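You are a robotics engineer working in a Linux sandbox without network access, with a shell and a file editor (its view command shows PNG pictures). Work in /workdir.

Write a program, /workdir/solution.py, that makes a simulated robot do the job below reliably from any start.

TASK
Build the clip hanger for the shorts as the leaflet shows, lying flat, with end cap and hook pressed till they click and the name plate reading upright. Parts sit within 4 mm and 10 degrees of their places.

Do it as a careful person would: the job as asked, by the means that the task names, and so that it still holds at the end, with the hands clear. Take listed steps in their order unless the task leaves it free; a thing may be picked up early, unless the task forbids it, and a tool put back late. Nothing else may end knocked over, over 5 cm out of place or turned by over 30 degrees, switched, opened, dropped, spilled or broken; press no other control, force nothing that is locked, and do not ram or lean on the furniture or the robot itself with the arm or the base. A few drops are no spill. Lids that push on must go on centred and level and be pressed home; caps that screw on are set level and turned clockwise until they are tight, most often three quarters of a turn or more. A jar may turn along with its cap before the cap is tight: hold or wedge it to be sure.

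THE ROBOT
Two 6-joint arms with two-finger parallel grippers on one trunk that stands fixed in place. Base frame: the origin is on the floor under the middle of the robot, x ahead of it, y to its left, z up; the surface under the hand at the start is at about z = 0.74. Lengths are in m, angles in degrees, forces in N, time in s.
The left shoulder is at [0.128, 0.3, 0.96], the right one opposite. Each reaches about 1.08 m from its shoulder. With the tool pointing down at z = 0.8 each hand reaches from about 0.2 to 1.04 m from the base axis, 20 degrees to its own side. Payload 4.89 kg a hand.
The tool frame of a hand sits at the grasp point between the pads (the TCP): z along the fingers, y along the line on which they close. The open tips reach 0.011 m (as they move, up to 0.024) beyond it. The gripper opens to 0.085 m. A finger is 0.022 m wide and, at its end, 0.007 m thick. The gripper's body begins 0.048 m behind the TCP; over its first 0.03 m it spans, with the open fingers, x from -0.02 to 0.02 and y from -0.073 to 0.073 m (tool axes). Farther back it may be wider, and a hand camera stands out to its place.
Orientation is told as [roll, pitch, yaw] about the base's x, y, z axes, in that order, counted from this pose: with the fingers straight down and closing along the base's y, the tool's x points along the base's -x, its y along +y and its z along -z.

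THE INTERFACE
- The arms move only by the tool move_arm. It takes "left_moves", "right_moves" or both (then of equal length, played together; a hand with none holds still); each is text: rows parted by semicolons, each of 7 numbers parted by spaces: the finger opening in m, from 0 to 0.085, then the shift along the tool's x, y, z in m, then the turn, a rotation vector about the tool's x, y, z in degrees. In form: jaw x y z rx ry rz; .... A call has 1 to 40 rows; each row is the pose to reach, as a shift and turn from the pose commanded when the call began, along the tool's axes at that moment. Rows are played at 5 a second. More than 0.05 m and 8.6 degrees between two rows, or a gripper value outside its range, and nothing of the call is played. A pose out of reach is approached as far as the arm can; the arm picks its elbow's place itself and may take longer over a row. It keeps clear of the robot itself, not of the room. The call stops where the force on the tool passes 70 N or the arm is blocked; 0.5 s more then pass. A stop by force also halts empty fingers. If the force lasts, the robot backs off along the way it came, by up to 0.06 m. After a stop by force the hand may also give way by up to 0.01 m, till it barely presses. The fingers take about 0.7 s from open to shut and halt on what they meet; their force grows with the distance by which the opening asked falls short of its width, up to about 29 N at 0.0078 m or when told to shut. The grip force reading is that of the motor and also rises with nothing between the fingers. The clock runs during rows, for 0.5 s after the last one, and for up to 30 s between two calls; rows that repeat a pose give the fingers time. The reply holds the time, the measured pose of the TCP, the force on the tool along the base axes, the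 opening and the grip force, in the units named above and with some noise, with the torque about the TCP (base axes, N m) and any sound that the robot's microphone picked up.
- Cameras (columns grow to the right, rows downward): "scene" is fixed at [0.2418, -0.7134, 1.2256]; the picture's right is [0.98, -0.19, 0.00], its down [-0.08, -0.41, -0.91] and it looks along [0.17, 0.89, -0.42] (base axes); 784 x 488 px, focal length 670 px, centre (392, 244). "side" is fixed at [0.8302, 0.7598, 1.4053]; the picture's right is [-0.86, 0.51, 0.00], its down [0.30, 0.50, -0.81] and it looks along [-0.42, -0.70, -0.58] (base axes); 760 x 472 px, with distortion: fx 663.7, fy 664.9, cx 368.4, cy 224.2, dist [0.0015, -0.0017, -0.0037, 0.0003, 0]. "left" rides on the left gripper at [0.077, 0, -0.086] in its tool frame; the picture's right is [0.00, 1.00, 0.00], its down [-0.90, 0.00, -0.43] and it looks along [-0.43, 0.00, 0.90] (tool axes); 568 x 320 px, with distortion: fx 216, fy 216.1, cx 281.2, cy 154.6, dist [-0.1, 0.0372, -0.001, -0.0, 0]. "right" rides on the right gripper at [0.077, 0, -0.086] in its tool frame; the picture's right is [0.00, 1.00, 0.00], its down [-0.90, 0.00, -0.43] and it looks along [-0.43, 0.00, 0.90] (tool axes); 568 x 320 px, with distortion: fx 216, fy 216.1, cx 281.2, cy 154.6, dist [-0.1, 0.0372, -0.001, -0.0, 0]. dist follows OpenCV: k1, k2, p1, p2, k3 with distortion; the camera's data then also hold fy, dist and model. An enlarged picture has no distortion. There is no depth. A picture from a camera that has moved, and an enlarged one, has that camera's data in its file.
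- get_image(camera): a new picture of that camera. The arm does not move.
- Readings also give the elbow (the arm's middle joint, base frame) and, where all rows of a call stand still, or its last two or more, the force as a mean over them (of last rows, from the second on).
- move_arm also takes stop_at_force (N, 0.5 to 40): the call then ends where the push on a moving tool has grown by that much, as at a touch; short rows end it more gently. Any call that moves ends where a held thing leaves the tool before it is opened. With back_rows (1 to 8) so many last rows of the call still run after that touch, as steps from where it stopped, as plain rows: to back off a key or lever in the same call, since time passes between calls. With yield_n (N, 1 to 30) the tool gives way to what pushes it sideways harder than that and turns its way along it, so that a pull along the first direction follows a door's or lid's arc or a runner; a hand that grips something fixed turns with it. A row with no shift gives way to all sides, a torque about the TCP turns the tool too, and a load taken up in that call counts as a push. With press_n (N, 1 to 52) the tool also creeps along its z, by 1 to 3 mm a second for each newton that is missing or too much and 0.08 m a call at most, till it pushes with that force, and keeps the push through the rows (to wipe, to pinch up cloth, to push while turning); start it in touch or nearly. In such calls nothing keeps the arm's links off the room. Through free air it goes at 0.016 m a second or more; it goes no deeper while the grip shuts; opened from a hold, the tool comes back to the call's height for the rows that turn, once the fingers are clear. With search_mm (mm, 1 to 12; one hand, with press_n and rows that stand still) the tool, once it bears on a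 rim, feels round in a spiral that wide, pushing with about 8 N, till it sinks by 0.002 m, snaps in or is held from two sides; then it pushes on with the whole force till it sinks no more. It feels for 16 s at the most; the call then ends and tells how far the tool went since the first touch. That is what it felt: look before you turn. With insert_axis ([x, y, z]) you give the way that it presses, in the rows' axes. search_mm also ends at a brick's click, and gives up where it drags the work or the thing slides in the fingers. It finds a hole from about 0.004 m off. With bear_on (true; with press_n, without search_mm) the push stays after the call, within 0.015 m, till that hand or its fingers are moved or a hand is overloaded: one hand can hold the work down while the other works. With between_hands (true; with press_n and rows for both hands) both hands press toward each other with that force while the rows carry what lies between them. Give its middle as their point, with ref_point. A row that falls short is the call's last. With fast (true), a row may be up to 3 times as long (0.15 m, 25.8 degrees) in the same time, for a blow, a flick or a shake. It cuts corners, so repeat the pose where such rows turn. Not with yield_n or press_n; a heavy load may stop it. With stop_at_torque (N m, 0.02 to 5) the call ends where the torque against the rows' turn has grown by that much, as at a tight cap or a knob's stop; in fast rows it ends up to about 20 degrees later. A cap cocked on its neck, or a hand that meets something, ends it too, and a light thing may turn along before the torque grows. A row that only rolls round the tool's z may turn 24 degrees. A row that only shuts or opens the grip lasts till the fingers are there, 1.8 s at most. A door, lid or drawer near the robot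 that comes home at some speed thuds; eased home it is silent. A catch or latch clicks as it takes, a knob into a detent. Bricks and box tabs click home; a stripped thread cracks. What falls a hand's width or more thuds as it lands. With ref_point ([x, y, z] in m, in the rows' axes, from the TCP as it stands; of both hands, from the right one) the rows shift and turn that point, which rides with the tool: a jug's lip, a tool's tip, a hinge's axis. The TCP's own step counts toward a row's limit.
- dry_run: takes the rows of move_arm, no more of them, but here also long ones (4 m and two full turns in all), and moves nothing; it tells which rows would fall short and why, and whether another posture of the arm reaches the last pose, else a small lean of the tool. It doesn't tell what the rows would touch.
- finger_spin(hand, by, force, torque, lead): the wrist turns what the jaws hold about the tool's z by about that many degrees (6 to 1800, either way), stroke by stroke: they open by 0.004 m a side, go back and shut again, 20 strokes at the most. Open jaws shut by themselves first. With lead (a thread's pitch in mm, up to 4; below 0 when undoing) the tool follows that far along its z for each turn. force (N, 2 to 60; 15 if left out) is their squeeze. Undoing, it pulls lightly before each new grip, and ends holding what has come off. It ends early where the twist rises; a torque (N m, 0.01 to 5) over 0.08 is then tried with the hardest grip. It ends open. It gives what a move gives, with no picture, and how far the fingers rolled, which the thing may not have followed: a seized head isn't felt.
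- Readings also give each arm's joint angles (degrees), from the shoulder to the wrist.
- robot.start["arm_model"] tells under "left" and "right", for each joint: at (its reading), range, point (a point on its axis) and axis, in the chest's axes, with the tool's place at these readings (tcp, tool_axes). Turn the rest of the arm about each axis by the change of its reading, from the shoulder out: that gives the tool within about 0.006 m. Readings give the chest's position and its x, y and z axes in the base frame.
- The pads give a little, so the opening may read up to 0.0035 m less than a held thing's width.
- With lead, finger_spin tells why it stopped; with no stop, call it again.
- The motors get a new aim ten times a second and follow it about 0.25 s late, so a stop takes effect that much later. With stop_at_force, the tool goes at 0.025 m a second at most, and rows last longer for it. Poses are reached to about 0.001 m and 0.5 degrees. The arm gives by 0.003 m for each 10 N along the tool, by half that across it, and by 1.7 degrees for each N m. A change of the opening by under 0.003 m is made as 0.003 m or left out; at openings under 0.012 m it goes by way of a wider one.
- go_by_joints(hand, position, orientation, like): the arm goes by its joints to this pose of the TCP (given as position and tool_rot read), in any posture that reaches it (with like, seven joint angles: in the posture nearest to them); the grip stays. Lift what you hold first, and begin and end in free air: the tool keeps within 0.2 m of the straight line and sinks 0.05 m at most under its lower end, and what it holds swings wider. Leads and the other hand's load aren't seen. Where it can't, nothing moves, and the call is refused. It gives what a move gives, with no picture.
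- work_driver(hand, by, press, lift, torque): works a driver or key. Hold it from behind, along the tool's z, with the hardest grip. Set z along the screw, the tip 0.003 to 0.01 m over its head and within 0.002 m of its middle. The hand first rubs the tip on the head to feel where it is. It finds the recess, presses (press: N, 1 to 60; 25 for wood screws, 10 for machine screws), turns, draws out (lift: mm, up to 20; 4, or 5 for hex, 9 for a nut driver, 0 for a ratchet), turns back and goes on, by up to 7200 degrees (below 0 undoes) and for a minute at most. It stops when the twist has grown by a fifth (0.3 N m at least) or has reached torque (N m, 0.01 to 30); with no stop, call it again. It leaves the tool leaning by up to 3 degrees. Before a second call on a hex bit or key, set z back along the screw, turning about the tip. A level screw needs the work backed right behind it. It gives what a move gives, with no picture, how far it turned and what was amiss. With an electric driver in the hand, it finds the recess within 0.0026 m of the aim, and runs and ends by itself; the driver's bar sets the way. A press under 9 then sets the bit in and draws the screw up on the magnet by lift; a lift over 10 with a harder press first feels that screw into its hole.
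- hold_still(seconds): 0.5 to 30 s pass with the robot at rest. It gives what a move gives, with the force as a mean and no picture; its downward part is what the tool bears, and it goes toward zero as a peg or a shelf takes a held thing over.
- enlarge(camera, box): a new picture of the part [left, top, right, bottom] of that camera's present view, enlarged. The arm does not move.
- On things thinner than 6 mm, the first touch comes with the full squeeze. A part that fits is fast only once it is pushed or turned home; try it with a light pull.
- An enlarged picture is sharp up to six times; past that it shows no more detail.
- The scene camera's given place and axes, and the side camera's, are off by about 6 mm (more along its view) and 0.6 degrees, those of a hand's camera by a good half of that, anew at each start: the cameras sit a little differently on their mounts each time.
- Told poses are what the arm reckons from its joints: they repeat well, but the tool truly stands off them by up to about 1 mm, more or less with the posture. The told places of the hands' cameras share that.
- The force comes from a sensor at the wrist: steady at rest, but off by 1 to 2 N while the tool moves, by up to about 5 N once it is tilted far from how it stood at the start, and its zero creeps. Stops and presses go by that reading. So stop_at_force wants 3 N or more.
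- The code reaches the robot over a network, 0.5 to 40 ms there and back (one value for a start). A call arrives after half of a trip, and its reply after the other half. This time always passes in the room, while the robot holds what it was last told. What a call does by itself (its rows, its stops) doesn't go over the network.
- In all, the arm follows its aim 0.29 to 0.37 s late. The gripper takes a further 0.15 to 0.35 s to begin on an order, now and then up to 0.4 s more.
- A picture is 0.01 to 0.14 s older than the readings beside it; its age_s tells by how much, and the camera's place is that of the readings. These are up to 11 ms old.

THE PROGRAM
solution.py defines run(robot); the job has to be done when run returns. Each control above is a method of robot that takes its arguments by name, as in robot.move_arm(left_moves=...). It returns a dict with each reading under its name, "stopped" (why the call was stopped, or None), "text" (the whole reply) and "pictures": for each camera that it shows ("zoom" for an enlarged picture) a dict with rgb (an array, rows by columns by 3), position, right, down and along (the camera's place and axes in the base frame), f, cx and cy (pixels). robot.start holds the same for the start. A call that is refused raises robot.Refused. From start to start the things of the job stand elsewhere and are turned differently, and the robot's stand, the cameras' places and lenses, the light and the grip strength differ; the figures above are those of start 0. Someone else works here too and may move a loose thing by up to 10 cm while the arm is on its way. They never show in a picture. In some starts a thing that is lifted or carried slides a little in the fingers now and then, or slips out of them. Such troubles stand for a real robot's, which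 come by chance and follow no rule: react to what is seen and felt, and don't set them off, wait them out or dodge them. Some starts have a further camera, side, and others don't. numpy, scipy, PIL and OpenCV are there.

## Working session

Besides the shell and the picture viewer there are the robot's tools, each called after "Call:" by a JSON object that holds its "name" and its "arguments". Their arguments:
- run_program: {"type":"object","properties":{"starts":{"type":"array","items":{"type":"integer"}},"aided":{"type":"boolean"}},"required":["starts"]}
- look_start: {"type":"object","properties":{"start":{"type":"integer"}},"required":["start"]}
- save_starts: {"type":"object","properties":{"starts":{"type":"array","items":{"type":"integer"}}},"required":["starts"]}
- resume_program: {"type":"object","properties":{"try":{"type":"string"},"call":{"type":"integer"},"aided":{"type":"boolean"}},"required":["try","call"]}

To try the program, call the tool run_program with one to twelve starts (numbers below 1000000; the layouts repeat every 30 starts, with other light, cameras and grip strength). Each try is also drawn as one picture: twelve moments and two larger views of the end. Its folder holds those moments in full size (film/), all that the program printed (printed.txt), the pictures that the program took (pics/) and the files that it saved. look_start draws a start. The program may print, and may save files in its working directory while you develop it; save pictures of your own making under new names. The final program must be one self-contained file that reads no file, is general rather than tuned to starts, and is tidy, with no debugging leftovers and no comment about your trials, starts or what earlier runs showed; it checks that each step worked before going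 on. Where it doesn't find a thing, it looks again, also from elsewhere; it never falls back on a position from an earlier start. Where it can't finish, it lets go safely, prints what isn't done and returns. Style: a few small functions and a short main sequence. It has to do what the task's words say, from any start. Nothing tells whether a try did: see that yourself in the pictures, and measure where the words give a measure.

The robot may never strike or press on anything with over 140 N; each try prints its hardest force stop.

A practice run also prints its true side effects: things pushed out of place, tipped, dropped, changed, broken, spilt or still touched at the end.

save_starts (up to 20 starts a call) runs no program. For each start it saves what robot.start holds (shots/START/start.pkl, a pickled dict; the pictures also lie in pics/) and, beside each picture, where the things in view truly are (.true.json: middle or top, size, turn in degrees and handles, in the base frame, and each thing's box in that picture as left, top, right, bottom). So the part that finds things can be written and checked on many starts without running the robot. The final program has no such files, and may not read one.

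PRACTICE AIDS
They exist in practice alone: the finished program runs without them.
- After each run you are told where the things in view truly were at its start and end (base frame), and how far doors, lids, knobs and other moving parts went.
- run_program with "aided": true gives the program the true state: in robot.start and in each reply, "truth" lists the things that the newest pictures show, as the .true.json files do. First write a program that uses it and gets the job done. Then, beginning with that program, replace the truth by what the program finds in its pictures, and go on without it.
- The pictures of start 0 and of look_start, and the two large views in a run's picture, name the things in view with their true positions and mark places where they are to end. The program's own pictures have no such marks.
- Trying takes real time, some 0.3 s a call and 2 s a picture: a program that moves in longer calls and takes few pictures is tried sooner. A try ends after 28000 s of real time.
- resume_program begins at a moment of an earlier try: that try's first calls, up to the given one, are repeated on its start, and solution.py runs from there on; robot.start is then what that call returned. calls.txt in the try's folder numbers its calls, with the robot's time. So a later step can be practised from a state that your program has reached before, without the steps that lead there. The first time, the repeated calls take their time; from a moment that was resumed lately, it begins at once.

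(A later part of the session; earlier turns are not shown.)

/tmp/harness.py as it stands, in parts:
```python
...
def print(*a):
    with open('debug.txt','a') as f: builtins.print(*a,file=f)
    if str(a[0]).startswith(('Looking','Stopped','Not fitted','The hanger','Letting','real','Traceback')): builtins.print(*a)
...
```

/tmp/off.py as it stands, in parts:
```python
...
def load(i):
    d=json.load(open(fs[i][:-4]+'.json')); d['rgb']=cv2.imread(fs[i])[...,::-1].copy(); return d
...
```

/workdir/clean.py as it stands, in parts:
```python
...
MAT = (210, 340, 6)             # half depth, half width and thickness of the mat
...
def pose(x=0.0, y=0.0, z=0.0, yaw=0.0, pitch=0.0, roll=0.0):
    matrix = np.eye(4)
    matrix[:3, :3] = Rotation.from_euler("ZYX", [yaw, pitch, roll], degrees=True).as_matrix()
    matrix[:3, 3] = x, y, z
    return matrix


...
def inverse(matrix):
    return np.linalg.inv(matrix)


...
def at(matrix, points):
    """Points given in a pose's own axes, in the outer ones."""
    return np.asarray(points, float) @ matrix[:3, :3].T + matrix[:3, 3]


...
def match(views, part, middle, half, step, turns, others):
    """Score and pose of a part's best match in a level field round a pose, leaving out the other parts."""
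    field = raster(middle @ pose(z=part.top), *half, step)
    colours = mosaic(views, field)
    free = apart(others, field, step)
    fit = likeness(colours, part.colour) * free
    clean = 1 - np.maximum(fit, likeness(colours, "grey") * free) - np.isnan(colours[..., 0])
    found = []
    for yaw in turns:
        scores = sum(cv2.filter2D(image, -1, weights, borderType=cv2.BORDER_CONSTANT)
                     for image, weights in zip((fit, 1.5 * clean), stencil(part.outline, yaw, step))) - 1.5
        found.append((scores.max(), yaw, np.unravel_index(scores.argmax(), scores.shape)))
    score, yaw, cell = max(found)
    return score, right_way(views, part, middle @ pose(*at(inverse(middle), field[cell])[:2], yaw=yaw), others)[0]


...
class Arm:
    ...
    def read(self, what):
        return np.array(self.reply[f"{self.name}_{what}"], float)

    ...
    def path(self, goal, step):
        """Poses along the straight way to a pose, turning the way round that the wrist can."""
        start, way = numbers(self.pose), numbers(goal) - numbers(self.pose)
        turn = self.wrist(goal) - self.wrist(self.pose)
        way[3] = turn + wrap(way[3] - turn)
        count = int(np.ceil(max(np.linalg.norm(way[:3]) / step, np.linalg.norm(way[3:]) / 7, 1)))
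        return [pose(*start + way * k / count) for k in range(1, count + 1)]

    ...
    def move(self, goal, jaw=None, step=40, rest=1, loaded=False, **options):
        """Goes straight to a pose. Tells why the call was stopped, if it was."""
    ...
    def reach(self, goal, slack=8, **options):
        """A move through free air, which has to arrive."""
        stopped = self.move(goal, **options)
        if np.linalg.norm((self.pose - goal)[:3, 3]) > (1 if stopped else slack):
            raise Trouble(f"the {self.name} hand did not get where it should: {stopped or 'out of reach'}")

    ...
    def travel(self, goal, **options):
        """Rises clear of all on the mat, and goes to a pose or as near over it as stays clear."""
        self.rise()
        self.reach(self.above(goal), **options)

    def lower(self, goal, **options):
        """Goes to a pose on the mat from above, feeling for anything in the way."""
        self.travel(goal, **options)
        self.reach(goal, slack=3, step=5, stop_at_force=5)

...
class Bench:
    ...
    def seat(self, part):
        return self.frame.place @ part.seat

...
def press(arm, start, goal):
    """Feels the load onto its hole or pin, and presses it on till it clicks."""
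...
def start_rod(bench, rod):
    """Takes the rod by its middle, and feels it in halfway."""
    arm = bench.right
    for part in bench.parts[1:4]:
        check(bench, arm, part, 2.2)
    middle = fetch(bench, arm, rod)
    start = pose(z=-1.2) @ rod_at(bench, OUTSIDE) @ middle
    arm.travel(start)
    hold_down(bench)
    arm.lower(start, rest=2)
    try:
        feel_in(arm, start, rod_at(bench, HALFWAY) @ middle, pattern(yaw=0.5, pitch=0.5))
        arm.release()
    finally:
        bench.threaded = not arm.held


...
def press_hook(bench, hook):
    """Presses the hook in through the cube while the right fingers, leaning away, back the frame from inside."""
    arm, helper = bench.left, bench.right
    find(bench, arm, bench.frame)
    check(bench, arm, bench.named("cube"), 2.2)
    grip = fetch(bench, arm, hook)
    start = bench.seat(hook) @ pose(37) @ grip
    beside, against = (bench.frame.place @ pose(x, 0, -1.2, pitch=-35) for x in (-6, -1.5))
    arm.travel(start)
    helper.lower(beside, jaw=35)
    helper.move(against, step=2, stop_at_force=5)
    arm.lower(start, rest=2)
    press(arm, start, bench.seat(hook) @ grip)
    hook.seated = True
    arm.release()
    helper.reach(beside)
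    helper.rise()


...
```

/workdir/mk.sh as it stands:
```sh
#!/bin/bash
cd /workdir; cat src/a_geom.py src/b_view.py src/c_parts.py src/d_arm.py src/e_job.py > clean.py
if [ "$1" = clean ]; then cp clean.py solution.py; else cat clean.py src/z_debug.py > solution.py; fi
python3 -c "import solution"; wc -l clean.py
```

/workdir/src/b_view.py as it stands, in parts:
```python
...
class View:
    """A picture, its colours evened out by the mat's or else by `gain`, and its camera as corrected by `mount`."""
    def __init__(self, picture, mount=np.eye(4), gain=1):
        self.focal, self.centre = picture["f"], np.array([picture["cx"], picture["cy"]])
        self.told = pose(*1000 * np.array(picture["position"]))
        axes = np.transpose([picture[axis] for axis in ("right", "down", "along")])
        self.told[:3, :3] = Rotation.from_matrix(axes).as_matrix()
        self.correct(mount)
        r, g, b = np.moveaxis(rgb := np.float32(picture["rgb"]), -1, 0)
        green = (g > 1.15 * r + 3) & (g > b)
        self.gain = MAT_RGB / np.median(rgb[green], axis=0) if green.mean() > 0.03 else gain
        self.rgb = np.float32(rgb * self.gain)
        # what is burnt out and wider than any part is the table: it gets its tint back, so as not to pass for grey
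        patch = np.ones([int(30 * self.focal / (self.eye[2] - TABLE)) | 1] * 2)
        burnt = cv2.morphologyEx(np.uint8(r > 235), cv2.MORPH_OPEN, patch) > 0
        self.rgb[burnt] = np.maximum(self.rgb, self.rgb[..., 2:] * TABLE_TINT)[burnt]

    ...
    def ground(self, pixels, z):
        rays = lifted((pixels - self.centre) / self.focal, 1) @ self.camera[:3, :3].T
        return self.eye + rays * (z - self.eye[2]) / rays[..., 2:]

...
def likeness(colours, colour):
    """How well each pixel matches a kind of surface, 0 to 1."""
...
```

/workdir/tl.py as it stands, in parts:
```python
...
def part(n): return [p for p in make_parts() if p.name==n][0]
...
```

View /tmp/b.png

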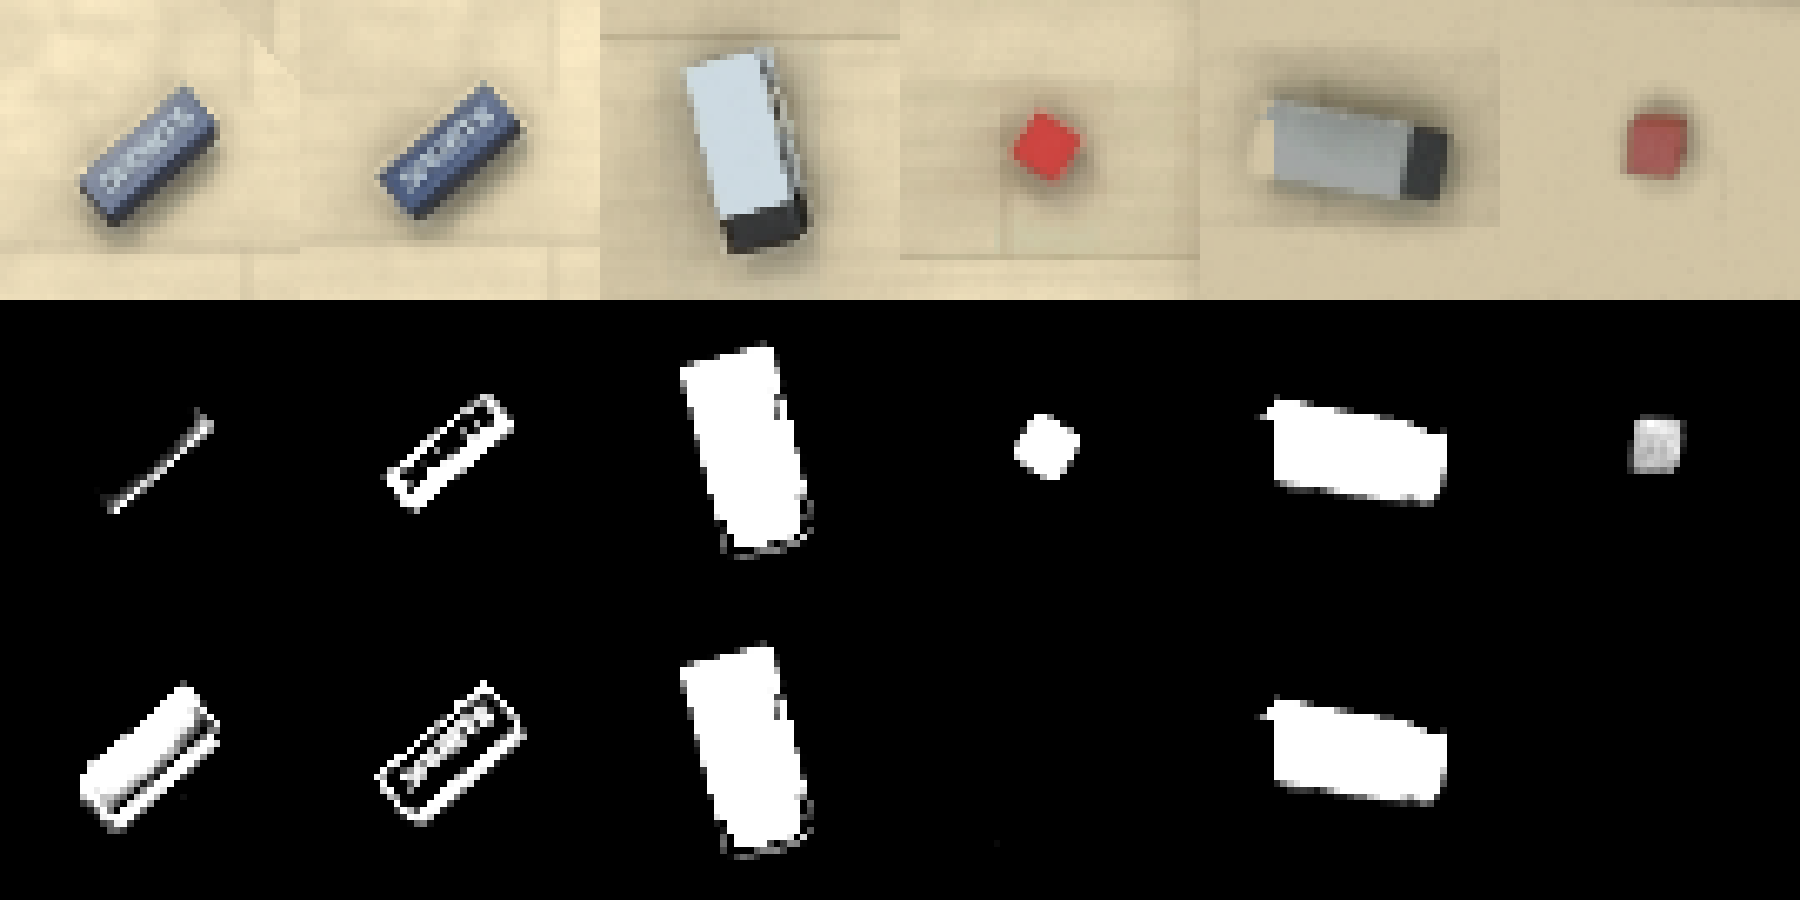

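```bash
cd /workdir; python - <<'E'
p='src/b_view.py'; s=open(p).read()
s=s.replace('np.uint8(r > 235)','np.uint8((r > 235) & (b > 170))')
open(p,'w').write(s)
p='src/c_parts.py'; s=open(p).read()
s=s.replace('''    clean = 1 - np.maximum(fit, likeness(colours, "grey") * free) - np.isnan(colours[..., 0])
''','''    clutter = fit if part.colour in ("red", "blue") else np.maximum(fit, likeness(colours, "grey") * free)
    clean = 1 - clutter - np.isnan(colours[..., 0])
''')
open(p,'w').write(s)
E
./mk.sh; cat > /tmp/tint.py <<'E'
import pickle,sys,glob,numpy as np
sys.path.insert(0,'/workdir')
from clean import *
tot=0
for r in sorted(glob.glob('runs/05[2357]_start*')):
    try: L=pickle.load(open(r+'/log.pkl','rb'))
    except Exception: continue
    mat=L['finds'][0][6]
    for i,(p,m) in enumerate(L['pics']):
        if i<13: continue
        v=View(p,m); tot+=1
        ch=np.argwhere(abs(v.rgb-p['rgb']*v.gain).max(axis=-1)>1)[:,::-1]
        if len(ch):
            rel=at(inverse(mat),v.ground(ch,mat[2,3]))
            n=((abs(rel[:,0])<MAT[0]-15)&(abs(rel[:,1])<MAT[1]-15)).sum()
            if n: print(r,i,n,rel[(abs(rel[:,0])<MAT[0]-15)&(abs(rel[:,1])<MAT[1]-15)].mean(0).round())
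print(tot)
E
python /tmp/tint.py; cp /workdir/old/final_v56.py /tmp/clean56.py; time python /tmp/svev.py clean56,clean "left clip,right clip,end cap" 'runs/057_start[1234]??' 'runs/053_start416' 'runs/053_start393'
```

```text
1027 clean.py
runs/052_start416 62 2328 [ -42. -136.    0.]
runs/053_start416 42 2263 [ -44. -137.    0.]
runs/055_start435 52 2788 [-37. 141.   0.]
runs/057_start184 48 4983 [-41.   1.   0.]
runs/057_start247 54 2264 [ -42. -134.    0.]
runs/057_start416 46 2252 [ -39. -136.    0.]
runs/057_start418 82 1506 [-46. 179.   0.]
3114
left clip 20
   clean56 margins [0.21 0.29 0.29 0.42 0.43 0.43 0.46 0.46 0.47 0.54 0.56 0.57] false max [0.49 0.49 0.49 0.5  0.67]
   clean margins [0.29 0.29 0.35 0.41 0.41 0.42 0.42 0.43 0.43 0.44 0.56 0.57] false max [0.49 0.5  0.51 0.52 0.67]
      057_start247 38 left clip [ 48. 473.] 0.69 0.48 0.69 0.34
      053_start416 23 left clip [ 80. 383.] 0.96 0.67 0.96 0.67
      057_start247 25 left clip [ 48. 473.] 0.68 0.39 0.68 0.39
      057_start184 25 left clip [ 38. 428.] 0.93 0.32 0.93 0.52
      057_start391 38 left clip [-57. 473.] 0.79 0.32 0.79 0.38
      057_start307 25 left clip [ 84. 452.] 0.84 0.38 0.84 0.42
right clip 18
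   clean56 margins [0.01 0.05 0.31 0.38 0.41 0.43 0.44 0.46 0.46 0.54 0.54 0.54] false max [0.49 0.49 0.49 0.5  0.67]
   clean margins [0.21 0.31 0.33 0.34 0.41 0.43 0.43 0.44 0.46 0.5  0.54 0.56] false max [0.49 0.5  0.51 0.52 0.67]
      053_start416 23 right clip [  20. -362.] 0.68 0.67 0.88 0.67
      057_start416 25 right clip [  11. -401.] 0.54 0.49 0.84 0.51
      053_start393 23 right clip [-167. -366.] 0.64 0.33 0.64 0.33
      057_start184 25 right clip [  65. -466.] 0.86 0.32 0.86 0.52
      057_start218 25 right clip [  96. -441.] 0.79 0.41 0.79 0.36
      057_start418 59 right clip [ -45. -123.] 0.9 0.49 0.9 0.49
end cap 23
   clean56 margins [-0.24  0.19  0.28  0.28  0.29  0.3   0.3   0.33  0.34  0.39  0.43  0.45] false max [0.29 0.31 0.32 0.38 0.86]
   clean margins [-0.24  0.19  0.28  0.28  0.29  0.3   0.3   0.33  0.34  0.39  0.43  0.45] false max [0.29 0.31 0.32 0.38 0.86]
      057_start418 52 end cap [-17. 433.] 0.62 0.86 0.62 0.86
      057_start247 38 end cap [-123.  372.] 0.57 0.38 0.57 0.38
      057_start418 59 end cap [-17. 433.] 0.59 0.31 0.59 0.31
      057_start418 25 end cap [-17. 433.] 0.55 0.27 0.55 0.27
      057_start418 38 end cap [-17. 433.] 0.55 0.26 0.55 0.26
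      057_start247 25 end cap [-123.  372.] 0.57 0.27 0.57 0.27
real	0m48.444s
user	1m23.536s
sys	0m3.482s
```

```bash
cd /workdir; cat > /tmp/tv.py <<'E'
import pickle,sys,glob,numpy as np,cv2
sys.path.insert(0,'/workdir')
from clean import *
ims=[]
for a in sys.argv[1:]:
    r,i=a.split(':'); L=pickle.load(open(f'runs/{r}/log.pkl','rb')); p,m=L['pics'][int(i)]
    v=View(p,m); ims.append(np.vstack([cv2.resize(np.uint8(x.clip(0,255)),(480,270)) for x in (p['rgb'],v.rgb)]))
    print(a,v.eye,v.focal,p['rgb'].shape)
cv2.imwrite('/tmp/a.png',np.hstack(ims)[...,::-1])
E
python /tmp/tv.py 057_start416:46 055_start435:52 057_start184:48 057_start418:82
```

```text
057_start416:46 [399.12840431 -17.50408604 912.82533011] 313.2 (319, 568, 3)
055_start435:52 [649.39453771 -67.89931341 906.88710237] 301.3 (319, 568, 3)
057_start184:48 [548.81698289 -72.70778785 908.62778718] 303.8 (319, 568, 3)
057_start418:82 [ 440.54342848 -122.52123903  945.14063272] 267.7 (319, 568, 3)
```

View /tmp/a.png

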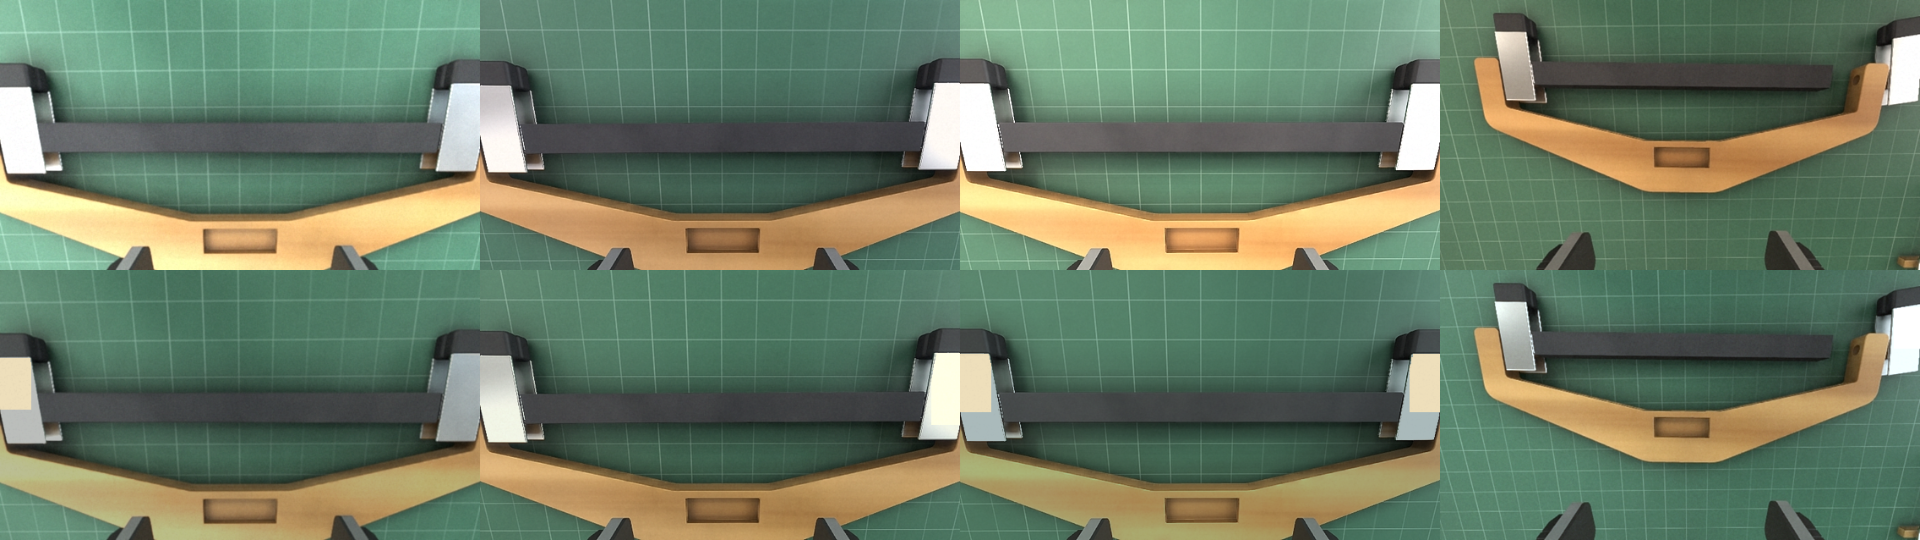

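```bash
cd /workdir; python - <<'E'
import glob,re,numpy as np
D={}
for f in sorted(glob.glob('runs/0[45]*/debug.txt')):
    t=open(f).read(); m=re.findall(r"(left|right) mount .* mat \[[^,]*, [^,]*, ([^,]*),",t)
    if len(m)==2: D[f.split('start')[1].split('/')[0]]=[float(x[1])-746 for x in m]
A=np.array(list(D.values())); print(len(A),A.mean(0),A.std(0)); print(np.sort(A[:,0]).round(1)); print(np.sort(A[:,1]).round(1)); print(np.sort(A[:,0]-A[:,1]).round(1))
E
grep -h "right.*-35\. .* w 3[45].*stopped" runs/0[45]*/debug.txt | cut -c1-130 | awk '{print}' | head -40; grep -l "did not get where it should: stopped" runs/0[45]*/debug.txt
```

```text
116 [-0.35439655  0.11258621] [0.67180828 0.64954111]
[-2.  -1.7 -1.7 -1.6 -1.6 -1.5 -1.5 -1.5 -1.4 -1.3 -1.3 -1.2 -1.2 -1.2
 -1.1 -1.1 -1.1 -1.  -1.  -1.  -1.  -1.  -1.  -0.9 -0.9 -0.9 -0.8 -0.8
 -0.8 -0.8 -0.8 -0.8 -0.8 -0.7 -0.7 -0.7 -0.6 -0.6 -0.6 -0.6 -0.6 -0.6
 -0.6 -0.5 -0.5 -0.5 -0.5 -0.5 -0.5 -0.5 -0.5 -0.5 -0.5 -0.4 -0.4 -0.4
 -0.3 -0.3 -0.3 -0.3 -0.3 -0.3 -0.3 -0.3 -0.2 -0.2 -0.2 -0.2 -0.2 -0.1
 -0.1 -0.1 -0.1 -0.1 -0.1 -0.1 -0.1 -0.  -0.  -0.   0.   0.   0.   0.
  0.   0.1  0.1  0.1  0.1  0.1  0.1  0.1  0.2  0.2  0.2  0.2  0.2  0.2
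  0.3  0.3  0.4  0.4  0.5  0.5  0.5  0.5  0.5  0.6  0.6  0.7  0.8  0.9
  0.9  1.2  1.4  1.4]
[-1.3 -1.2 -1.1 -1.  -1.  -0.9 -0.9 -0.9 -0.9 -0.9 -0.7 -0.7 -0.7 -0.7
 -0.6 -0.6 -0.6 -0.6 -0.6 -0.5 -0.5 -0.5 -0.5 -0.4 -0.4 -0.4 -0.4 -0.4
 -0.4 -0.4 -0.4 -0.4 -0.3 -0.3 -0.3 -0.3 -0.3 -0.2 -0.2 -0.2 -0.2 -0.2
 -0.2 -0.1 -0.1 -0.1 -0.1 -0.1 -0.1 -0.1 -0.  -0.   0.   0.   0.   0.
  0.   0.1  0.1  0.1  0.1  0.1  0.1  0.2  0.2  0.2  0.2  0.2  0.2  0.2
  0.3  0.3  0.3  0.4  0.4  0.4  0.4  0.4  0.4  0.4  0.5  0.5  0.5  0.5
  0.6  0.6  0.6  0.6  0.6  0.7  0.7  0.8  0.8  0.8  0.8  0.8  0.8  0.9
  0.9  0.9  0.9  0.9  0.9  0.9  1.   1.   1.   1.   1.1  1.1  1.1  1.1
  1.1  1.3  1.7  1.8]
[-3.1 -2.5 -2.4 -2.2 -2.2 -2.1 -2.1 -2.  -2.  -1.8 -1.8 -1.7 -1.6 -1.6
 -1.5 -1.5 -1.5 -1.5 -1.5 -1.4 -1.4 -1.4 -1.3 -1.3 -1.3 -1.3 -1.2 -1.2
 -1.2 -1.2 -1.1 -1.1 -1.  -1.  -0.9 -0.9 -0.8 -0.8 -0.8 -0.8 -0.8 -0.8
 -0.8 -0.7 -0.7 -0.7 -0.6 -0.6 -0.6 -0.5 -0.5 -0.5 -0.5 -0.5 -0.5 -0.5
 -0.5 -0.4 -0.4 -0.4 -0.4 -0.4 -0.4 -0.4 -0.4 -0.3 -0.3 -0.3 -0.2 -0.2
 -0.2 -0.2 -0.2 -0.1 -0.1 -0.  -0.  -0.   0.   0.   0.1  0.1  0.1  0.1
  0.1  0.1  0.1  0.2  0.2  0.2  0.2  0.2  0.2  0.3  0.3  0.3  0.4  0.4
  0.5  0.5  0.5  0.6  0.6  0.6  0.7  0.8  0.9  0.9  1.   1.   1.2  1.4
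  1.4  1.6  1.7  2. ]
      t864 right [591.1 -70.6 752.6   0.1 -35.    0. ] err [-0.62  0.13  0.25 -0.24 -0.    0.03] F [0.8 0.3 1.9] T [-0.07  0.23  0
      t397 right [439.1  78.4 751.2   0.  -35.    0. ] err [-2.46 -0.23  1.76  0.05 -0.2   0.03] F [ 1.1 -0.7 -1.3] T [ 0.09 -0.11
      t465 right [687.8 -72.4 751.5  -0.1 -35.    0. ] err [-2.55 -0.01  1.73 -0.18  0.1   0.07] F [ 1.8  1.1 -1.1] T [-0.19  0.1 
      t387 right [538.2 -23.  751.2   0.1 -35.   -0. ] err [ 0.05  0.41 -0.13  0.11 -0.   -0.02] F [ 0.  -0.1  0.9] T [-0.06  0.08
      t578 right [688.9 -73.  751.1   0.1 -35.   -0. ] err [-2.48  0.17  2.38 -0.02 -0.   -0.01] F [ 0.4 -2.2  1.1] T [ 0.25 -0.08
      t498 right [487.9 -70.6 751.8   0.3 -35.   -0. ] err [-1.83 -0.42  1.61  0.1   0.1  -0.03] F [ 1.2 -0.7  2. ] T [0.09 0.3  0
      t651 right [489.6  32.5 751.3  -0.  -35.   -0. ] err [-2.67  0.06  2.36 -0.13 -0.    0.01] F [ 0.1 -0.1 -0.8] T [ 0.01 -0.19
      t446 right [483.5 -72.2 751.6   0.2 -35.   -0. ] err [ 0.83  0.12  0.13 -0.09 -0.    0.04] F [-0.5  1.   1.2] T [-0.16 -0.01
      t448 right [488.  -72.1 751.6   0.2 -35.   -0. ] err [-0.81 -0.49  1.28 -0.09 -0.    0.04] F [-0.1  0.5  0.7] T [-0.1   0.01
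      t562 right [584.1 -72.8 751.5   0.  -35.   -0. ] err [ 0.13  0.09  0.73 -0.17  0.1   0.08] F [2.  1.9 0.8] T [-0.23  0.22 -0
      t564 right [588.6 -72.8 751.5   0.  -35.   -0. ] err [-0.63 -0.32  1.38 -0.17  0.1   0.08] F [1.3 1.5 0.4] T [-0.19  0.12 -0
      t527 right [588.8 -73.  751.5   0.2 -35.   -0. ] err [-3.13  0.26  3.06 -0.11 -0.    0.12] F [1.6 1.9 0.3] T [-0.23  0.14 -0
      t432 right [438.2  78.  752.   -0.1 -35.   -0. ] err [-1.95  0.43  2.27 -0.05 -0.3  -0.03] F [-2.9 -1.3  2.2] T [ 0.18 -0.15
      t814 right [487.9 -23.8 751.1   0.3 -35.   -0. ] err [-2.28 -0.27  2.4   0.01 -0.3   0.01] F [2.6 2.5 3. ] T [-0.18 -0.11 -0
      t661 right [483.2  27.5 750.8   0.2 -35.   -0. ] err [-0.43 -0.05  0.93 -0.12 -0.    0.01] F [-0.5 -0.8  0.8] T [ 0.08 -0.04
      t748 right [488.   27.6 750.8   0.2 -35.   -0. ] err [-1.25  0.13  1.84 -0.1   0.1  -0.07] F [-0.7 -0.3  0.1] T [ 0.07 -0.1 
runs/053_start418/debug.txt
runs/057_start393/debug.txt
```

```bash
cd /workdir; grep -B8 "did not get where it should: stopped" runs/053_start418/debug.txt | cut -c1-190; python - <<'E'
p='src/e_job.py'; s=open(p).read()
old=s[s.index('    beside, against = (bench.frame.place'):s.index('    arm.lower(start, rest=2)\n    press(arm, start, bench.seat(hook)')]
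new='''    arm.travel(start)
    helper.lower(bench.frame.place @ pose(-6, 0, 2, pitch=-35), jaw=35)
    helper.move(pose(z=-5) @ helper.pose, step=2, stop_at_force=5)      # feels for the mat, to stand just over it
    beside = pose(z=0.7) @ helper.pose
    helper.reach(beside)
    helper.move(pose(*4.5 * bench.frame.place[:3, 0]) @ beside, step=2, stop_at_force=5)
'''
s=s.replace(old,new); open(p,'w').write(s)
E
./mk.sh; grep -n -A20 "^def press_hook" clean.py
```

```text
  find frame (left) pic 70 sc 0.92 ag 1.00 [ 438.8 -123.5  753.8    0.5   -0.     0. ] 0.91 | true [ 439. -124.  754.] yaw -90.0 tilt 90 z [746. 762.] | seat err 
  find end cap (left) pic 71 sc 0.91 ag 0.59 [527.  238.8 746.6 -99.9  -0.    0. ] 0.84 | true [526. 239. 747.] yaw -10.0 tilt 90 z [737. 757.] | seat err 
      t651 left [526.3 234.8 741.8 -99.9  -0.    0. ] err [-0.03  0.   -0.03  0.27  0.2   0.2 ] F [-0.8 -0.4 -0.8] T [ 0.04 -0.13  0.01] w 25.6  
      t652 left [526.3 234.8 741.8 -99.9  -0.    0. ] err [ 0.07  0.04 -0.03 -0.23 -0.3   0.1 ] F [-0.9 -0.4 -0.5] T [ 0.05 -0.12  0.  ] w 15.6  
      t664 right [ 400.5 -316.9  784.5   90.5   -0.    -0. ] err [-0.11 -0.27  0.03 -0.    0.2   0.1 ] F [0.8 0.1 0.1] T [0.   0.12 0.  ] w 0.0  
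      t666 right [ 400.5 -316.9  748.3   90.5   -0.    -0. ] err [-0.31 -0.17  0.27 -0.    0.2   0.1 ] F [ 0.7  0.3 -0.2] T [-0.04  0.12  0.01] w 0.0  
      t668 right [ 400.4 -306.9  748.3   90.5   -0.    -0. ] err [-0.71 -0.45  0.27 -0.    0.2   0.1 ] F [ 0.6 -0.5  0.3] T [ 0.08  0.07 -0.01] w 0.0  
      t672 left [397.2  59.7 749.   90.5  -0.   -0. ] err [-0.23 -0.42  6.2  -0.    0.1   0.2 ] F [-0.5 -0.2  0.4] T [-0.03 -0.1   0.01] w 13.6  stopped in row 9 (left hand): the force on th
Looking again: the left hand did not get where it should: stopped in row 9 (left hand): the force on the tool changed by as much as was asked; the commanded pose now lies on the row's line, 
1029 clean.py
977:def press_hook(bench, hook):
978-    """Presses the hook in through the cube while the right fingers, leaning away, back the frame from inside."""
979-    arm, helper = bench.left, bench.right
980-    find(bench, arm, bench.frame)
981-    check(bench, arm, bench.named("cube"), 2.2)
982-    grip = fetch(bench, arm, hook)
983-    start = bench.seat(hook) @ pose(37) @ grip
984-    arm.travel(start)
985-    helper.lower(bench.frame.place @ pose(-6, 0, 2, pitch=-35), jaw=35)
986-    helper.move(pose(z=-5) @ helper.pose, step=2, stop_at_force=5)      # feels for the mat, to stand just over it
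987-    beside = pose(z=0.7) @ helper.pose
988-    helper.reach(beside)
989-    helper.move(pose(*4.5 * bench.frame.place[:3, 0]) @ beside, step=2, stop_at_force=5)
990-    arm.lower(start, rest=2)
991-    press(arm, start, bench.seat(hook) @ grip)
992-    hook.seated = True
993-    arm.release()
994-    helper.reach(beside)
995-    helper.rise()
996-
997-
```

Call:
{"name": "run_program", "arguments": {"starts": [452,456,459,461,462,463,466,469,472,474,475,393], "aided": true}}

```text
start 452: the program ran to its end; ended at 524 s after 310 calls; force stops 0; side effects: none; picture: runs/058_start452/film.png
truly, at the start (base frame, m): waistband clip middle [0.305, 0.305, 0.754], turned -8.0 degrees; waistband clip middle [0.659, -0.159, 0.754], turned -40.0 degrees; non-slip sleeve middle [0.367, 0.06, 0.754], turned 176.0 degrees; hanger rod middle [0.312, 0.01, 0.759], turned -180.0 degrees; size cube middle [0.46, -0.21, 0.754], turned -90.0 degrees; name plate middle [0.476, -0.159, 0.752], turned 9.0 degrees; rod end cap middle [0.372, 0.28, 0.753], turned 90.0 degrees; swivel hook middle [0.584, 0.27, 0.756], turned -90.0 degrees; wooden hanger frame middle [0.49, 0.03, 0.754], turned -90.0 degrees; green project board middle [0.482, 0.03, 0.75], turned -90.0 degrees; clip hanger leaflet middle [0.812, 0.032, 0.873], turned -90.0 degrees
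truly, at the end (base frame, m): waistband clip middle [0.437, 0.151, 0.754], turned -90.0 degrees; waistband clip middle [0.438, -0.094, 0.754], turned -90.0 degrees; non-slip sleeve middle [0.447, 0.028, 0.754], turned -7.0 degrees; hanger rod middle [0.448, 0.026, 0.753], turned -180.0 degrees; size cube middle [0.547, 0.029, 0.754], turned -90.0 degrees; name plate middle [0.51, 0.029, 0.763], turned -90.0 degrees; rod end cap middle [0.447, 0.192, 0.753], turned 180.0 degrees; swivel hook middle [0.58, 0.029, 0.754], turned -90.0 degrees
Looking again: the right hand lost its load
The hanger is built.
real 917 moves 220 pics 63

start 456: the program ran to its end; ended at 471 s after 271 calls; force stops 0; side effects: none; picture: runs/058_start456/film.png
truly, at the start (base frame, m): waistband clip middle [0.558, 0.253, 0.754], turned 164.0 degrees; waistband clip middle [0.595, -0.259, 0.754], turned -26.0 degrees; non-slip sleeve middle [0.367, -0.04, 0.754], turned 172.0 degrees; hanger rod middle [0.312, -0.09, 0.759], turned -180.0 degrees; size cube middle [0.46, -0.31, 0.754], turned -90.0 degrees; name plate middle [0.665, -0.249, 0.752], turned 79.0 degrees; rod end cap middle [0.372, 0.18, 0.753], turned 90.0 degrees; swivel hook middle [0.584, 0.17, 0.756], turned -90.0 degrees; wooden hanger frame middle [0.49, -0.07, 0.754], turned -90.0 degrees; green project board middle [0.482, -0.07, 0.75], turned -90.0 degrees; clip hanger leaflet middle [0.823, -0.101, 0.873], turned -94.0 degrees
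truly, at the end (base frame, m): waistband clip middle [0.438, 0.05, 0.754], turned -90.0 degrees; waistband clip middle [0.437, -0.194, 0.754], turned -90.0 degrees; non-slip sleeve middle [0.448, -0.072, 0.754], turned -8.0 degrees; hanger rod middle [0.448, -0.074, 0.753], turned 180.0 degrees; size cube middle [0.547, -0.073, 0.754], turned -90.0 degrees; name plate middle [0.51, -0.073, 0.763], turned -90.0 degrees; rod end cap middle [0.449, 0.092, 0.753], turned 0.0 degrees; swivel hook middle [0.58, -0.073, 0.754], turned -90.0 degrees; blue denim shorts middle [0.517, 0.82, 0.745], its own corners (two of the hem, then the upper outer ends) [[0.755, 1.136, 0.753], [0.754, 0.504, 0.748], [0.276, 0.622, 0.747], [0.276, 1.015, 0.757]], the middle of its top edge [0.275, 0.82, 0.744], 100% lying open
The hanger is built.
real 867 moves 196 pics 53

start 459: the program ran to its end; ended at 521 s after 299 calls; force stops 0; side effects: none; picture: runs/058_start459/film.png
truly, at the start (base frame, m): waistband clip middle [0.55, 0.283, 0.754], turned -57.0 degrees; waistband clip middle [0.547, -0.007, 0.754], turned -38.0 degrees; non-slip sleeve middle [0.317, 0.01, 0.754], turned 168.0 degrees; hanger rod middle [0.262, -0.04, 0.759], turned -180.0 degrees; size cube middle [0.41, -0.26, 0.754], turned -90.0 degrees; name plate middle [0.344, -0.24, 0.752], turned -121.0 degrees; rod end cap middle [0.322, 0.23, 0.753], turned 90.0 degrees; swivel hook middle [0.534, 0.22, 0.756], turned -90.0 degrees; clip hanger leaflet middle [0.761, -0.087, 0.873], turned -90.0 degrees; wooden hanger frame middle [0.44, -0.02, 0.754], turned -90.0 degrees; green project board middle [0.432, -0.02, 0.75], turned -90.0 degrees
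truly, at the end (base frame, m): waistband clip middle [0.388, 0.1, 0.754], turned -90.0 degrees; waistband clip middle [0.388, -0.144, 0.754], turned -90.0 degrees; non-slip sleeve middle [0.398, -0.022, 0.754], turned -8.0 degrees; hanger rod middle [0.399, -0.025, 0.753], turned -180.0 degrees; size cube middle [0.498, -0.023, 0.754], turned -90.0 degrees; name plate middle [0.46, -0.023, 0.763], turned -90.0 degrees; rod end cap middle [0.399, 0.141, 0.753], turned 16.0 degrees; swivel hook middle [0.53, -0.023, 0.754], turned -90.0 degrees
Looking again: the right hand missed its grip
The hanger is built.
real 957 moves 212 pics 62

start 461: the program ran to its end; ended at 615 s after 344 calls; force stops 0; side effects: none; picture: runs/058_start461/film.png
truly, at the start (base frame, m): waistband clip middle [0.382, 0.187, 0.754], turned 4.0 degrees; waistband clip middle [0.55, -0.209, 0.754], turned 134.0 degrees; non-slip sleeve middle [0.317, 0.01, 0.754], turned 179.0 degrees; hanger rod middle [0.262, -0.04, 0.759], turned -180.0 degrees; size cube middle [0.41, -0.26, 0.754], turned -90.0 degrees; name plate middle [0.36, -0.274, 0.752], turned 155.0 degrees; rod end cap middle [0.322, 0.23, 0.753], turned 90.0 degrees; swivel hook middle [0.534, 0.22, 0.756], turned -90.0 degrees; clip hanger leaflet middle [0.762, 0.039, 0.873], turned -92.0 degrees; wooden hanger frame middle [0.44, -0.02, 0.754], turned -90.0 degrees; green project board middle [0.432, -0.02, 0.75], turned -90.0 degrees
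truly, at the end (base frame, m): waistband clip middle [0.388, 0.1, 0.754], turned -90.0 degrees; waistband clip middle [0.388, -0.146, 0.754], turned -90.0 degrees; non-slip sleeve middle [0.398, -0.022, 0.754], turned -8.0 degrees; hanger rod middle [0.399, -0.026, 0.753], turned -180.0 degrees; size cube middle [0.498, -0.022, 0.754], turned -91.0 degrees; name plate middle [0.46, -0.022, 0.763], turned -90.0 degrees; rod end cap middle [0.399, 0.14, 0.753], turned -167.0 degrees; swivel hook middle [0.53, -0.022, 0.754], turned -90.0 degrees
Looking again: the right clip is off its place
Looking again: the left hand lost its load
The hanger is built.
real 1099 moves 240 pics 73

start 462: the program ran to its end; ended at 530 s after 316 calls; force stops 0; side effects: none; picture: runs/058_start462/film.png
truly, at the start (base frame, m): waistband clip middle [0.532, 0.301, 0.754], turned -91.0 degrees; waistband clip middle [0.642, -0.346, 0.754], turned 26.0 degrees; non-slip sleeve middle [0.417, 0.01, 0.754], turned 178.0 degrees; hanger rod middle [0.362, -0.04, 0.759], turned -180.0 degrees; size cube middle [0.51, -0.26, 0.754], turned -90.0 degrees; name plate middle [0.421, -0.158, 0.752], turned 169.0 degrees; rod end cap middle [0.422, 0.23, 0.753], turned 90.0 degrees; swivel hook middle [0.634, 0.22, 0.756], turned -90.0 degrees; wooden hanger frame middle [0.54, -0.02, 0.754], turned -90.0 degrees; green project board middle [0.532, -0.02, 0.75], turned -90.0 degrees; clip hanger leaflet middle [0.86, -0.086, 0.873], turned -88.0 degrees
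truly, at the end (base frame, m): waistband clip middle [0.49, 0.101, 0.754], turned -90.0 degrees; waistband clip middle [0.489, -0.144, 0.754], turned -90.0 degrees; non-slip sleeve middle [0.499, -0.022, 0.754], turned -2.0 degrees; hanger rod middle [0.5, -0.023, 0.753], turned 180.0 degrees; size cube middle [0.599, -0.021, 0.754], turned -90.0 degrees; name plate middle [0.562, -0.021, 0.763], turned -90.0 degrees; rod end cap middle [0.501, 0.143, 0.753], turned 0.0 degrees; swivel hook middle [0.631, -0.021, 0.754], turned -90.0 degrees
Looking again: the right hand lost its load
The hanger is built.
real 937 moves 224 pics 64

start 463: the program ran to its end; ended at 482 s after 283 calls; force stops 0; side effects: none; picture: runs/058_start463/film.png
truly, at the start (base frame, m): waistband clip middle [0.436, 0.291, 0.754], turned 58.0 degrees; waistband clip middle [0.644, -0.189, 0.754], turned -21.0 degrees; non-slip sleeve middle [0.367, 0.01, 0.754], turned 175.0 degrees; hanger rod middle [0.312, -0.039, 0.759], turned -180.0 degrees; size cube middle [0.46, -0.26, 0.754], turned -90.0 degrees; name plate middle [0.465, -0.301, 0.752], turned 47.0 degrees; rod end cap middle [0.372, 0.23, 0.753], turned 90.0 degrees; swivel hook middle [0.584, 0.22, 0.756], turned -90.0 degrees; wooden hanger frame middle [0.49, -0.02, 0.754], turned -90.0 degrees; green project board middle [0.482, -0.02, 0.75], turned -90.0 degrees; clip hanger leaflet middle [0.818, -0.033, 0.873], turned -85.0 degrees
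truly, at the end (base frame, m): waistband clip middle [0.437, 0.1, 0.754], turned -90.0 degrees; waistband clip middle [0.438, -0.144, 0.754], turned -90.0 degrees; non-slip sleeve middle [0.448, -0.022, 0.754], turned -7.0 degrees; hanger rod middle [0.448, -0.024, 0.753], turned -180.0 degrees; size cube middle [0.547, -0.021, 0.754], turned -90.0 degrees; name plate middle [0.51, -0.021, 0.763], turned -90.0 degrees; rod end cap middle [0.448, 0.142, 0.753], turned 0.0 degrees; swivel hook middle [0.58, -0.021, 0.754], turned -90.0 degrees
The hanger is built.
real 853 moves 206 pics 54

start 466: the program ran to its end; ended at 502 s after 283 calls; force stops 0; side effects: none; picture: runs/058_start466/film.png
truly, at the start (base frame, m): waistband clip middle [0.584, 0.242, 0.754], turned 39.0 degrees; waistband clip middle [0.355, -0.344, 0.754], turned 60.0 degrees; non-slip sleeve middle [0.317, -0.04, 0.754], turned 177.0 degrees; hanger rod middle [0.262, -0.089, 0.759], turned -180.0 degrees; size cube middle [0.41, -0.31, 0.754], turned -90.0 degrees; name plate middle [0.551, -0.25, 0.752], turned 53.0 degrees; rod end cap middle [0.322, 0.18, 0.753], turned 90.0 degrees; swivel hook middle [0.534, 0.17, 0.756], turned -90.0 degrees; clip hanger leaflet middle [0.759, -0.049, 0.873], turned -92.0 degrees; wooden hanger frame middle [0.44, -0.07, 0.754], turned -90.0 degrees
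truly, at the end (base frame, m): waistband clip middle [0.387, 0.051, 0.754], turned -90.0 degrees; waistband clip middle [0.388, -0.194, 0.754], turned -90.0 degrees; non-slip sleeve middle [0.398, -0.072, 0.754], turned -4.0 degrees; hanger rod middle [0.398, -0.075, 0.753], turned -179.0 degrees; size cube middle [0.497, -0.072, 0.754], turned -90.0 degrees; name plate middle [0.46, -0.071, 0.763], turned -90.0 degrees; rod end cap middle [0.397, 0.091, 0.753], turned 1.0 degrees; swivel hook middle [0.53, -0.072, 0.754], turned -90.0 degrees; blue denim shorts middle [0.466, 0.82, 0.745], its own corners (two of the hem, then the upper outer ends) [[0.704, 1.137, 0.753], [0.704, 0.504, 0.748], [0.225, 0.622, 0.747], [0.226, 1.015, 0.757]], the middle of its top edge [0.225, 0.821, 0.744], 100% lying open
The hanger is built.
real 859 moves 208 pics 53

start 469: the program ran to its end; ended at 617 s after 345 calls; force stops 0; side effects: none; picture: runs/058_start469/film.png
truly, at the start (base frame, m): waistband clip middle [0.664, 0.126, 0.754], turned 175.0 degrees; waistband clip middle [0.59, -0.294, 0.754], turned -68.0 degrees; non-slip sleeve middle [0.367, 0.01, 0.754], turned -176.0 degrees; hanger rod middle [0.312, -0.04, 0.759], turned -180.0 degrees; size cube middle [0.46, -0.26, 0.754], turned -90.0 degrees; name plate middle [0.428, -0.317, 0.752], turned -47.0 degrees; rod end cap middle [0.372, 0.23, 0.753], turned 90.0 degrees; swivel hook middle [0.584, 0.22, 0.756], turned -90.0 degrees; wooden hanger frame middle [0.49, -0.02, 0.754], turned -90.0 degrees; green project board middle [0.482, -0.02, 0.75], turned -90.0 degrees; clip hanger leaflet middle [0.819, 0.023, 0.873], turned -93.0 degrees
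truly, at the end (base frame, m): waistband clip middle [0.437, 0.1, 0.754], turned -90.0 degrees; waistband clip middle [0.437, -0.144, 0.754], turned -90.0 degrees; non-slip sleeve middle [0.447, -0.022, 0.754], turned -8.0 degrees; hanger rod middle [0.448, -0.025, 0.753], turned -179.0 degrees; size cube middle [0.547, -0.023, 0.754], turned -90.0 degrees; name plate middle [0.509, -0.022, 0.763], turned -90.0 degrees; rod end cap middle [0.448, 0.141, 0.753], turned 0.0 degrees; swivel hook middle [0.579, -0.023, 0.754], turned -90.0 degrees
Looking again: the right hand missed its grip
Looking again: the left hand lost its load
The hanger is built.
real 1101 moves 242 pics 72

start 472: the program ran to its end; ended at 464 s after 271 calls; force stops 0; side effects: none; picture: runs/058_start472/film.png
truly, at the start (base frame, m): waistband clip middle [0.564, 0.397, 0.754], turned -143.0 degrees; waistband clip middle [0.377, -0.11, 0.754], turned 80.0 degrees; non-slip sleeve middle [0.367, 0.11, 0.754], turned 176.0 degrees; hanger rod middle [0.312, 0.06, 0.759], turned -180.0 degrees; size cube middle [0.46, -0.16, 0.754], turned -90.0 degrees; name plate middle [0.602, -0.229, 0.752], turned 67.0 degrees; rod end cap middle [0.372, 0.33, 0.753], turned 90.0 degrees; swivel hook middle [0.584, 0.32, 0.756], turned -90.0 degrees; wooden hanger frame middle [0.49, 0.08, 0.754], turned -90.0 degrees; green project board middle [0.482, 0.08, 0.75], turned -90.0 degrees; clip hanger leaflet middle [0.816, 0.055, 0.873], turned -86.0 degrees
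truly, at the end (base frame, m): waistband clip middle [0.439, 0.201, 0.754], turned -90.0 degrees; waistband clip middle [0.437, -0.043, 0.754], turned -90.0 degrees; non-slip sleeve middle [0.448, 0.079, 0.754], turned -8.0 degrees; hanger rod middle [0.449, 0.076, 0.753], turned 180.0 degrees; size cube middle [0.547, 0.078, 0.754], turned -90.0 degrees; name plate middle [0.511, 0.079, 0.763], turned -90.0 degrees; rod end cap middle [0.45, 0.242, 0.753], turned 0.0 degrees; swivel hook middle [0.58, 0.078, 0.754], turned -90.0 degrees
The hanger is built.
real 805 moves 196 pics 53

start 474: the program ran to its end; ended at 552 s after 319 calls; force stops 0; side effects: none; picture: runs/058_start474/film.png
truly, at the start (base frame, m): waistband clip middle [0.447, 0.204, 0.754], turned -166.0 degrees; waistband clip middle [0.676, -0.36, 0.754], turned -158.0 degrees; non-slip sleeve middle [0.517, 0.01, 0.754], turned -178.0 degrees; hanger rod middle [0.462, -0.04, 0.759], turned -180.0 degrees; size cube middle [0.61, -0.26, 0.754], turned -90.0 degrees; name plate middle [0.556, -0.284, 0.752], turned -96.0 degrees; rod end cap middle [0.522, 0.23, 0.753], turned 90.0 degrees; swivel hook middle [0.734, 0.22, 0.756], turned -90.0 degrees; wooden hanger frame middle [0.64, -0.02, 0.754], turned -90.0 degrees; green project board middle [0.632, -0.02, 0.75], turned -90.0 degrees; clip hanger leaflet middle [0.969, -0.031, 0.873], turned -92.0 degrees
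truly, at the end (base frame, m): waistband clip middle [0.587, 0.099, 0.754], turned -90.0 degrees; waistband clip middle [0.589, -0.145, 0.754], turned -90.0 degrees; non-slip sleeve middle [0.598, -0.023, 0.754], turned -8.0 degrees; hanger rod middle [0.599, -0.025, 0.753], turned -179.0 degrees; size cube middle [0.697, -0.022, 0.754], turned -90.0 degrees; name plate middle [0.661, -0.023, 0.763], turned -90.0 degrees; rod end cap middle [0.598, 0.141, 0.753], turned 180.0 degrees; swivel hook middle [0.73, -0.022, 0.754], turned -90.0 degrees
Looking again: the right clip is off its place
The hanger is built.
real 1038 moves 227 pics 65

start 475: the program ran to its end; ended at 549 s after 320 calls; force stops 0; side effects: none; picture: runs/058_start475/film.png
truly, at the start (base frame, m): waistband clip middle [0.712, 0.124, 0.754], turned -137.0 degrees; waistband clip middle [0.653, -0.292, 0.754], turned -128.0 degrees; non-slip sleeve middle [0.417, 0.01, 0.754], turned -175.0 degrees; hanger rod middle [0.362, -0.04, 0.759], turned -180.0 degrees; size cube middle [0.51, -0.26, 0.754], turned -90.0 degrees; name plate middle [0.497, -0.346, 0.752], turned 133.0 degrees; rod end cap middle [0.422, 0.23, 0.753], turned 90.0 degrees; swivel hook middle [0.634, 0.22, 0.756], turned -90.0 degrees; wooden hanger frame middle [0.54, -0.02, 0.754], turned -90.0 degrees; green project board middle [0.532, -0.02, 0.75], turned -90.0 degrees; clip hanger leaflet middle [0.862, -0.083, 0.873], turned -88.0 degrees
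truly, at the end (base frame, m): waistband clip middle [0.488, 0.1, 0.754], turned -90.0 degrees; waistband clip middle [0.486, -0.144, 0.754], turned -90.0 degrees; non-slip sleeve middle [0.497, -0.022, 0.754], turned -8.0 degrees; hanger rod middle [0.498, -0.025, 0.753], turned 180.0 degrees; size cube middle [0.597, -0.023, 0.754], turned -91.0 degrees; name plate middle [0.559, -0.023, 0.763], turned -90.0 degrees; rod end cap middle [0.499, 0.141, 0.753], turned 179.0 degrees; swivel hook middle [0.629, -0.023, 0.754], turned -90.0 degrees
Looking again: the left hand missed its grip
The hanger is built.
real 979 moves 232 pics 63

start 393: the program ran to its end; ended at 480 s after 285 calls; force stops 0; side effects: none; picture: runs/058_start393/film.png
truly, at the start (base frame, m): waistband clip middle [0.65, 0.167, 0.754], turned -15.0 degrees; waistband clip middle [0.513, -0.199, 0.754], turned -33.0 degrees; non-slip sleeve middle [0.367, 0.06, 0.754], turned -176.0 degrees; hanger rod middle [0.312, 0.01, 0.759], turned -180.0 degrees; size cube middle [0.46, -0.21, 0.754], turned -90.0 degrees; name plate middle [0.507, -0.305, 0.752], turned 16.0 degrees; rod end cap middle [0.372, 0.28, 0.753], turned 90.0 degrees; swivel hook middle [0.584, 0.27, 0.756], turned -90.0 degrees; clip hanger leaflet middle [0.825, 0.029, 0.873], turned -94.0 degrees; wooden hanger frame middle [0.49, 0.03, 0.754], turned -90.0 degrees; green project board middle [0.482, 0.03, 0.75], turned -90.0 degrees
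truly, at the end (base frame, m): waistband clip middle [0.437, 0.15, 0.754], turned -90.0 degrees; waistband clip middle [0.438, -0.095, 0.754], turned -90.0 degrees; non-slip sleeve middle [0.448, 0.028, 0.754], turned -11.0 degrees; hanger rod middle [0.448, 0.025, 0.753], turned -180.0 degrees; size cube middle [0.547, 0.027, 0.754], turned -90.0 degrees; name plate middle [0.509, 0.027, 0.763], turned -90.0 degrees; rod end cap middle [0.448, 0.191, 0.753], turned 0.0 degrees; swivel hook middle [0.58, 0.027, 0.754], turned -90.0 degrees
The hanger is built.
real 868 moves 206 pics 55
```

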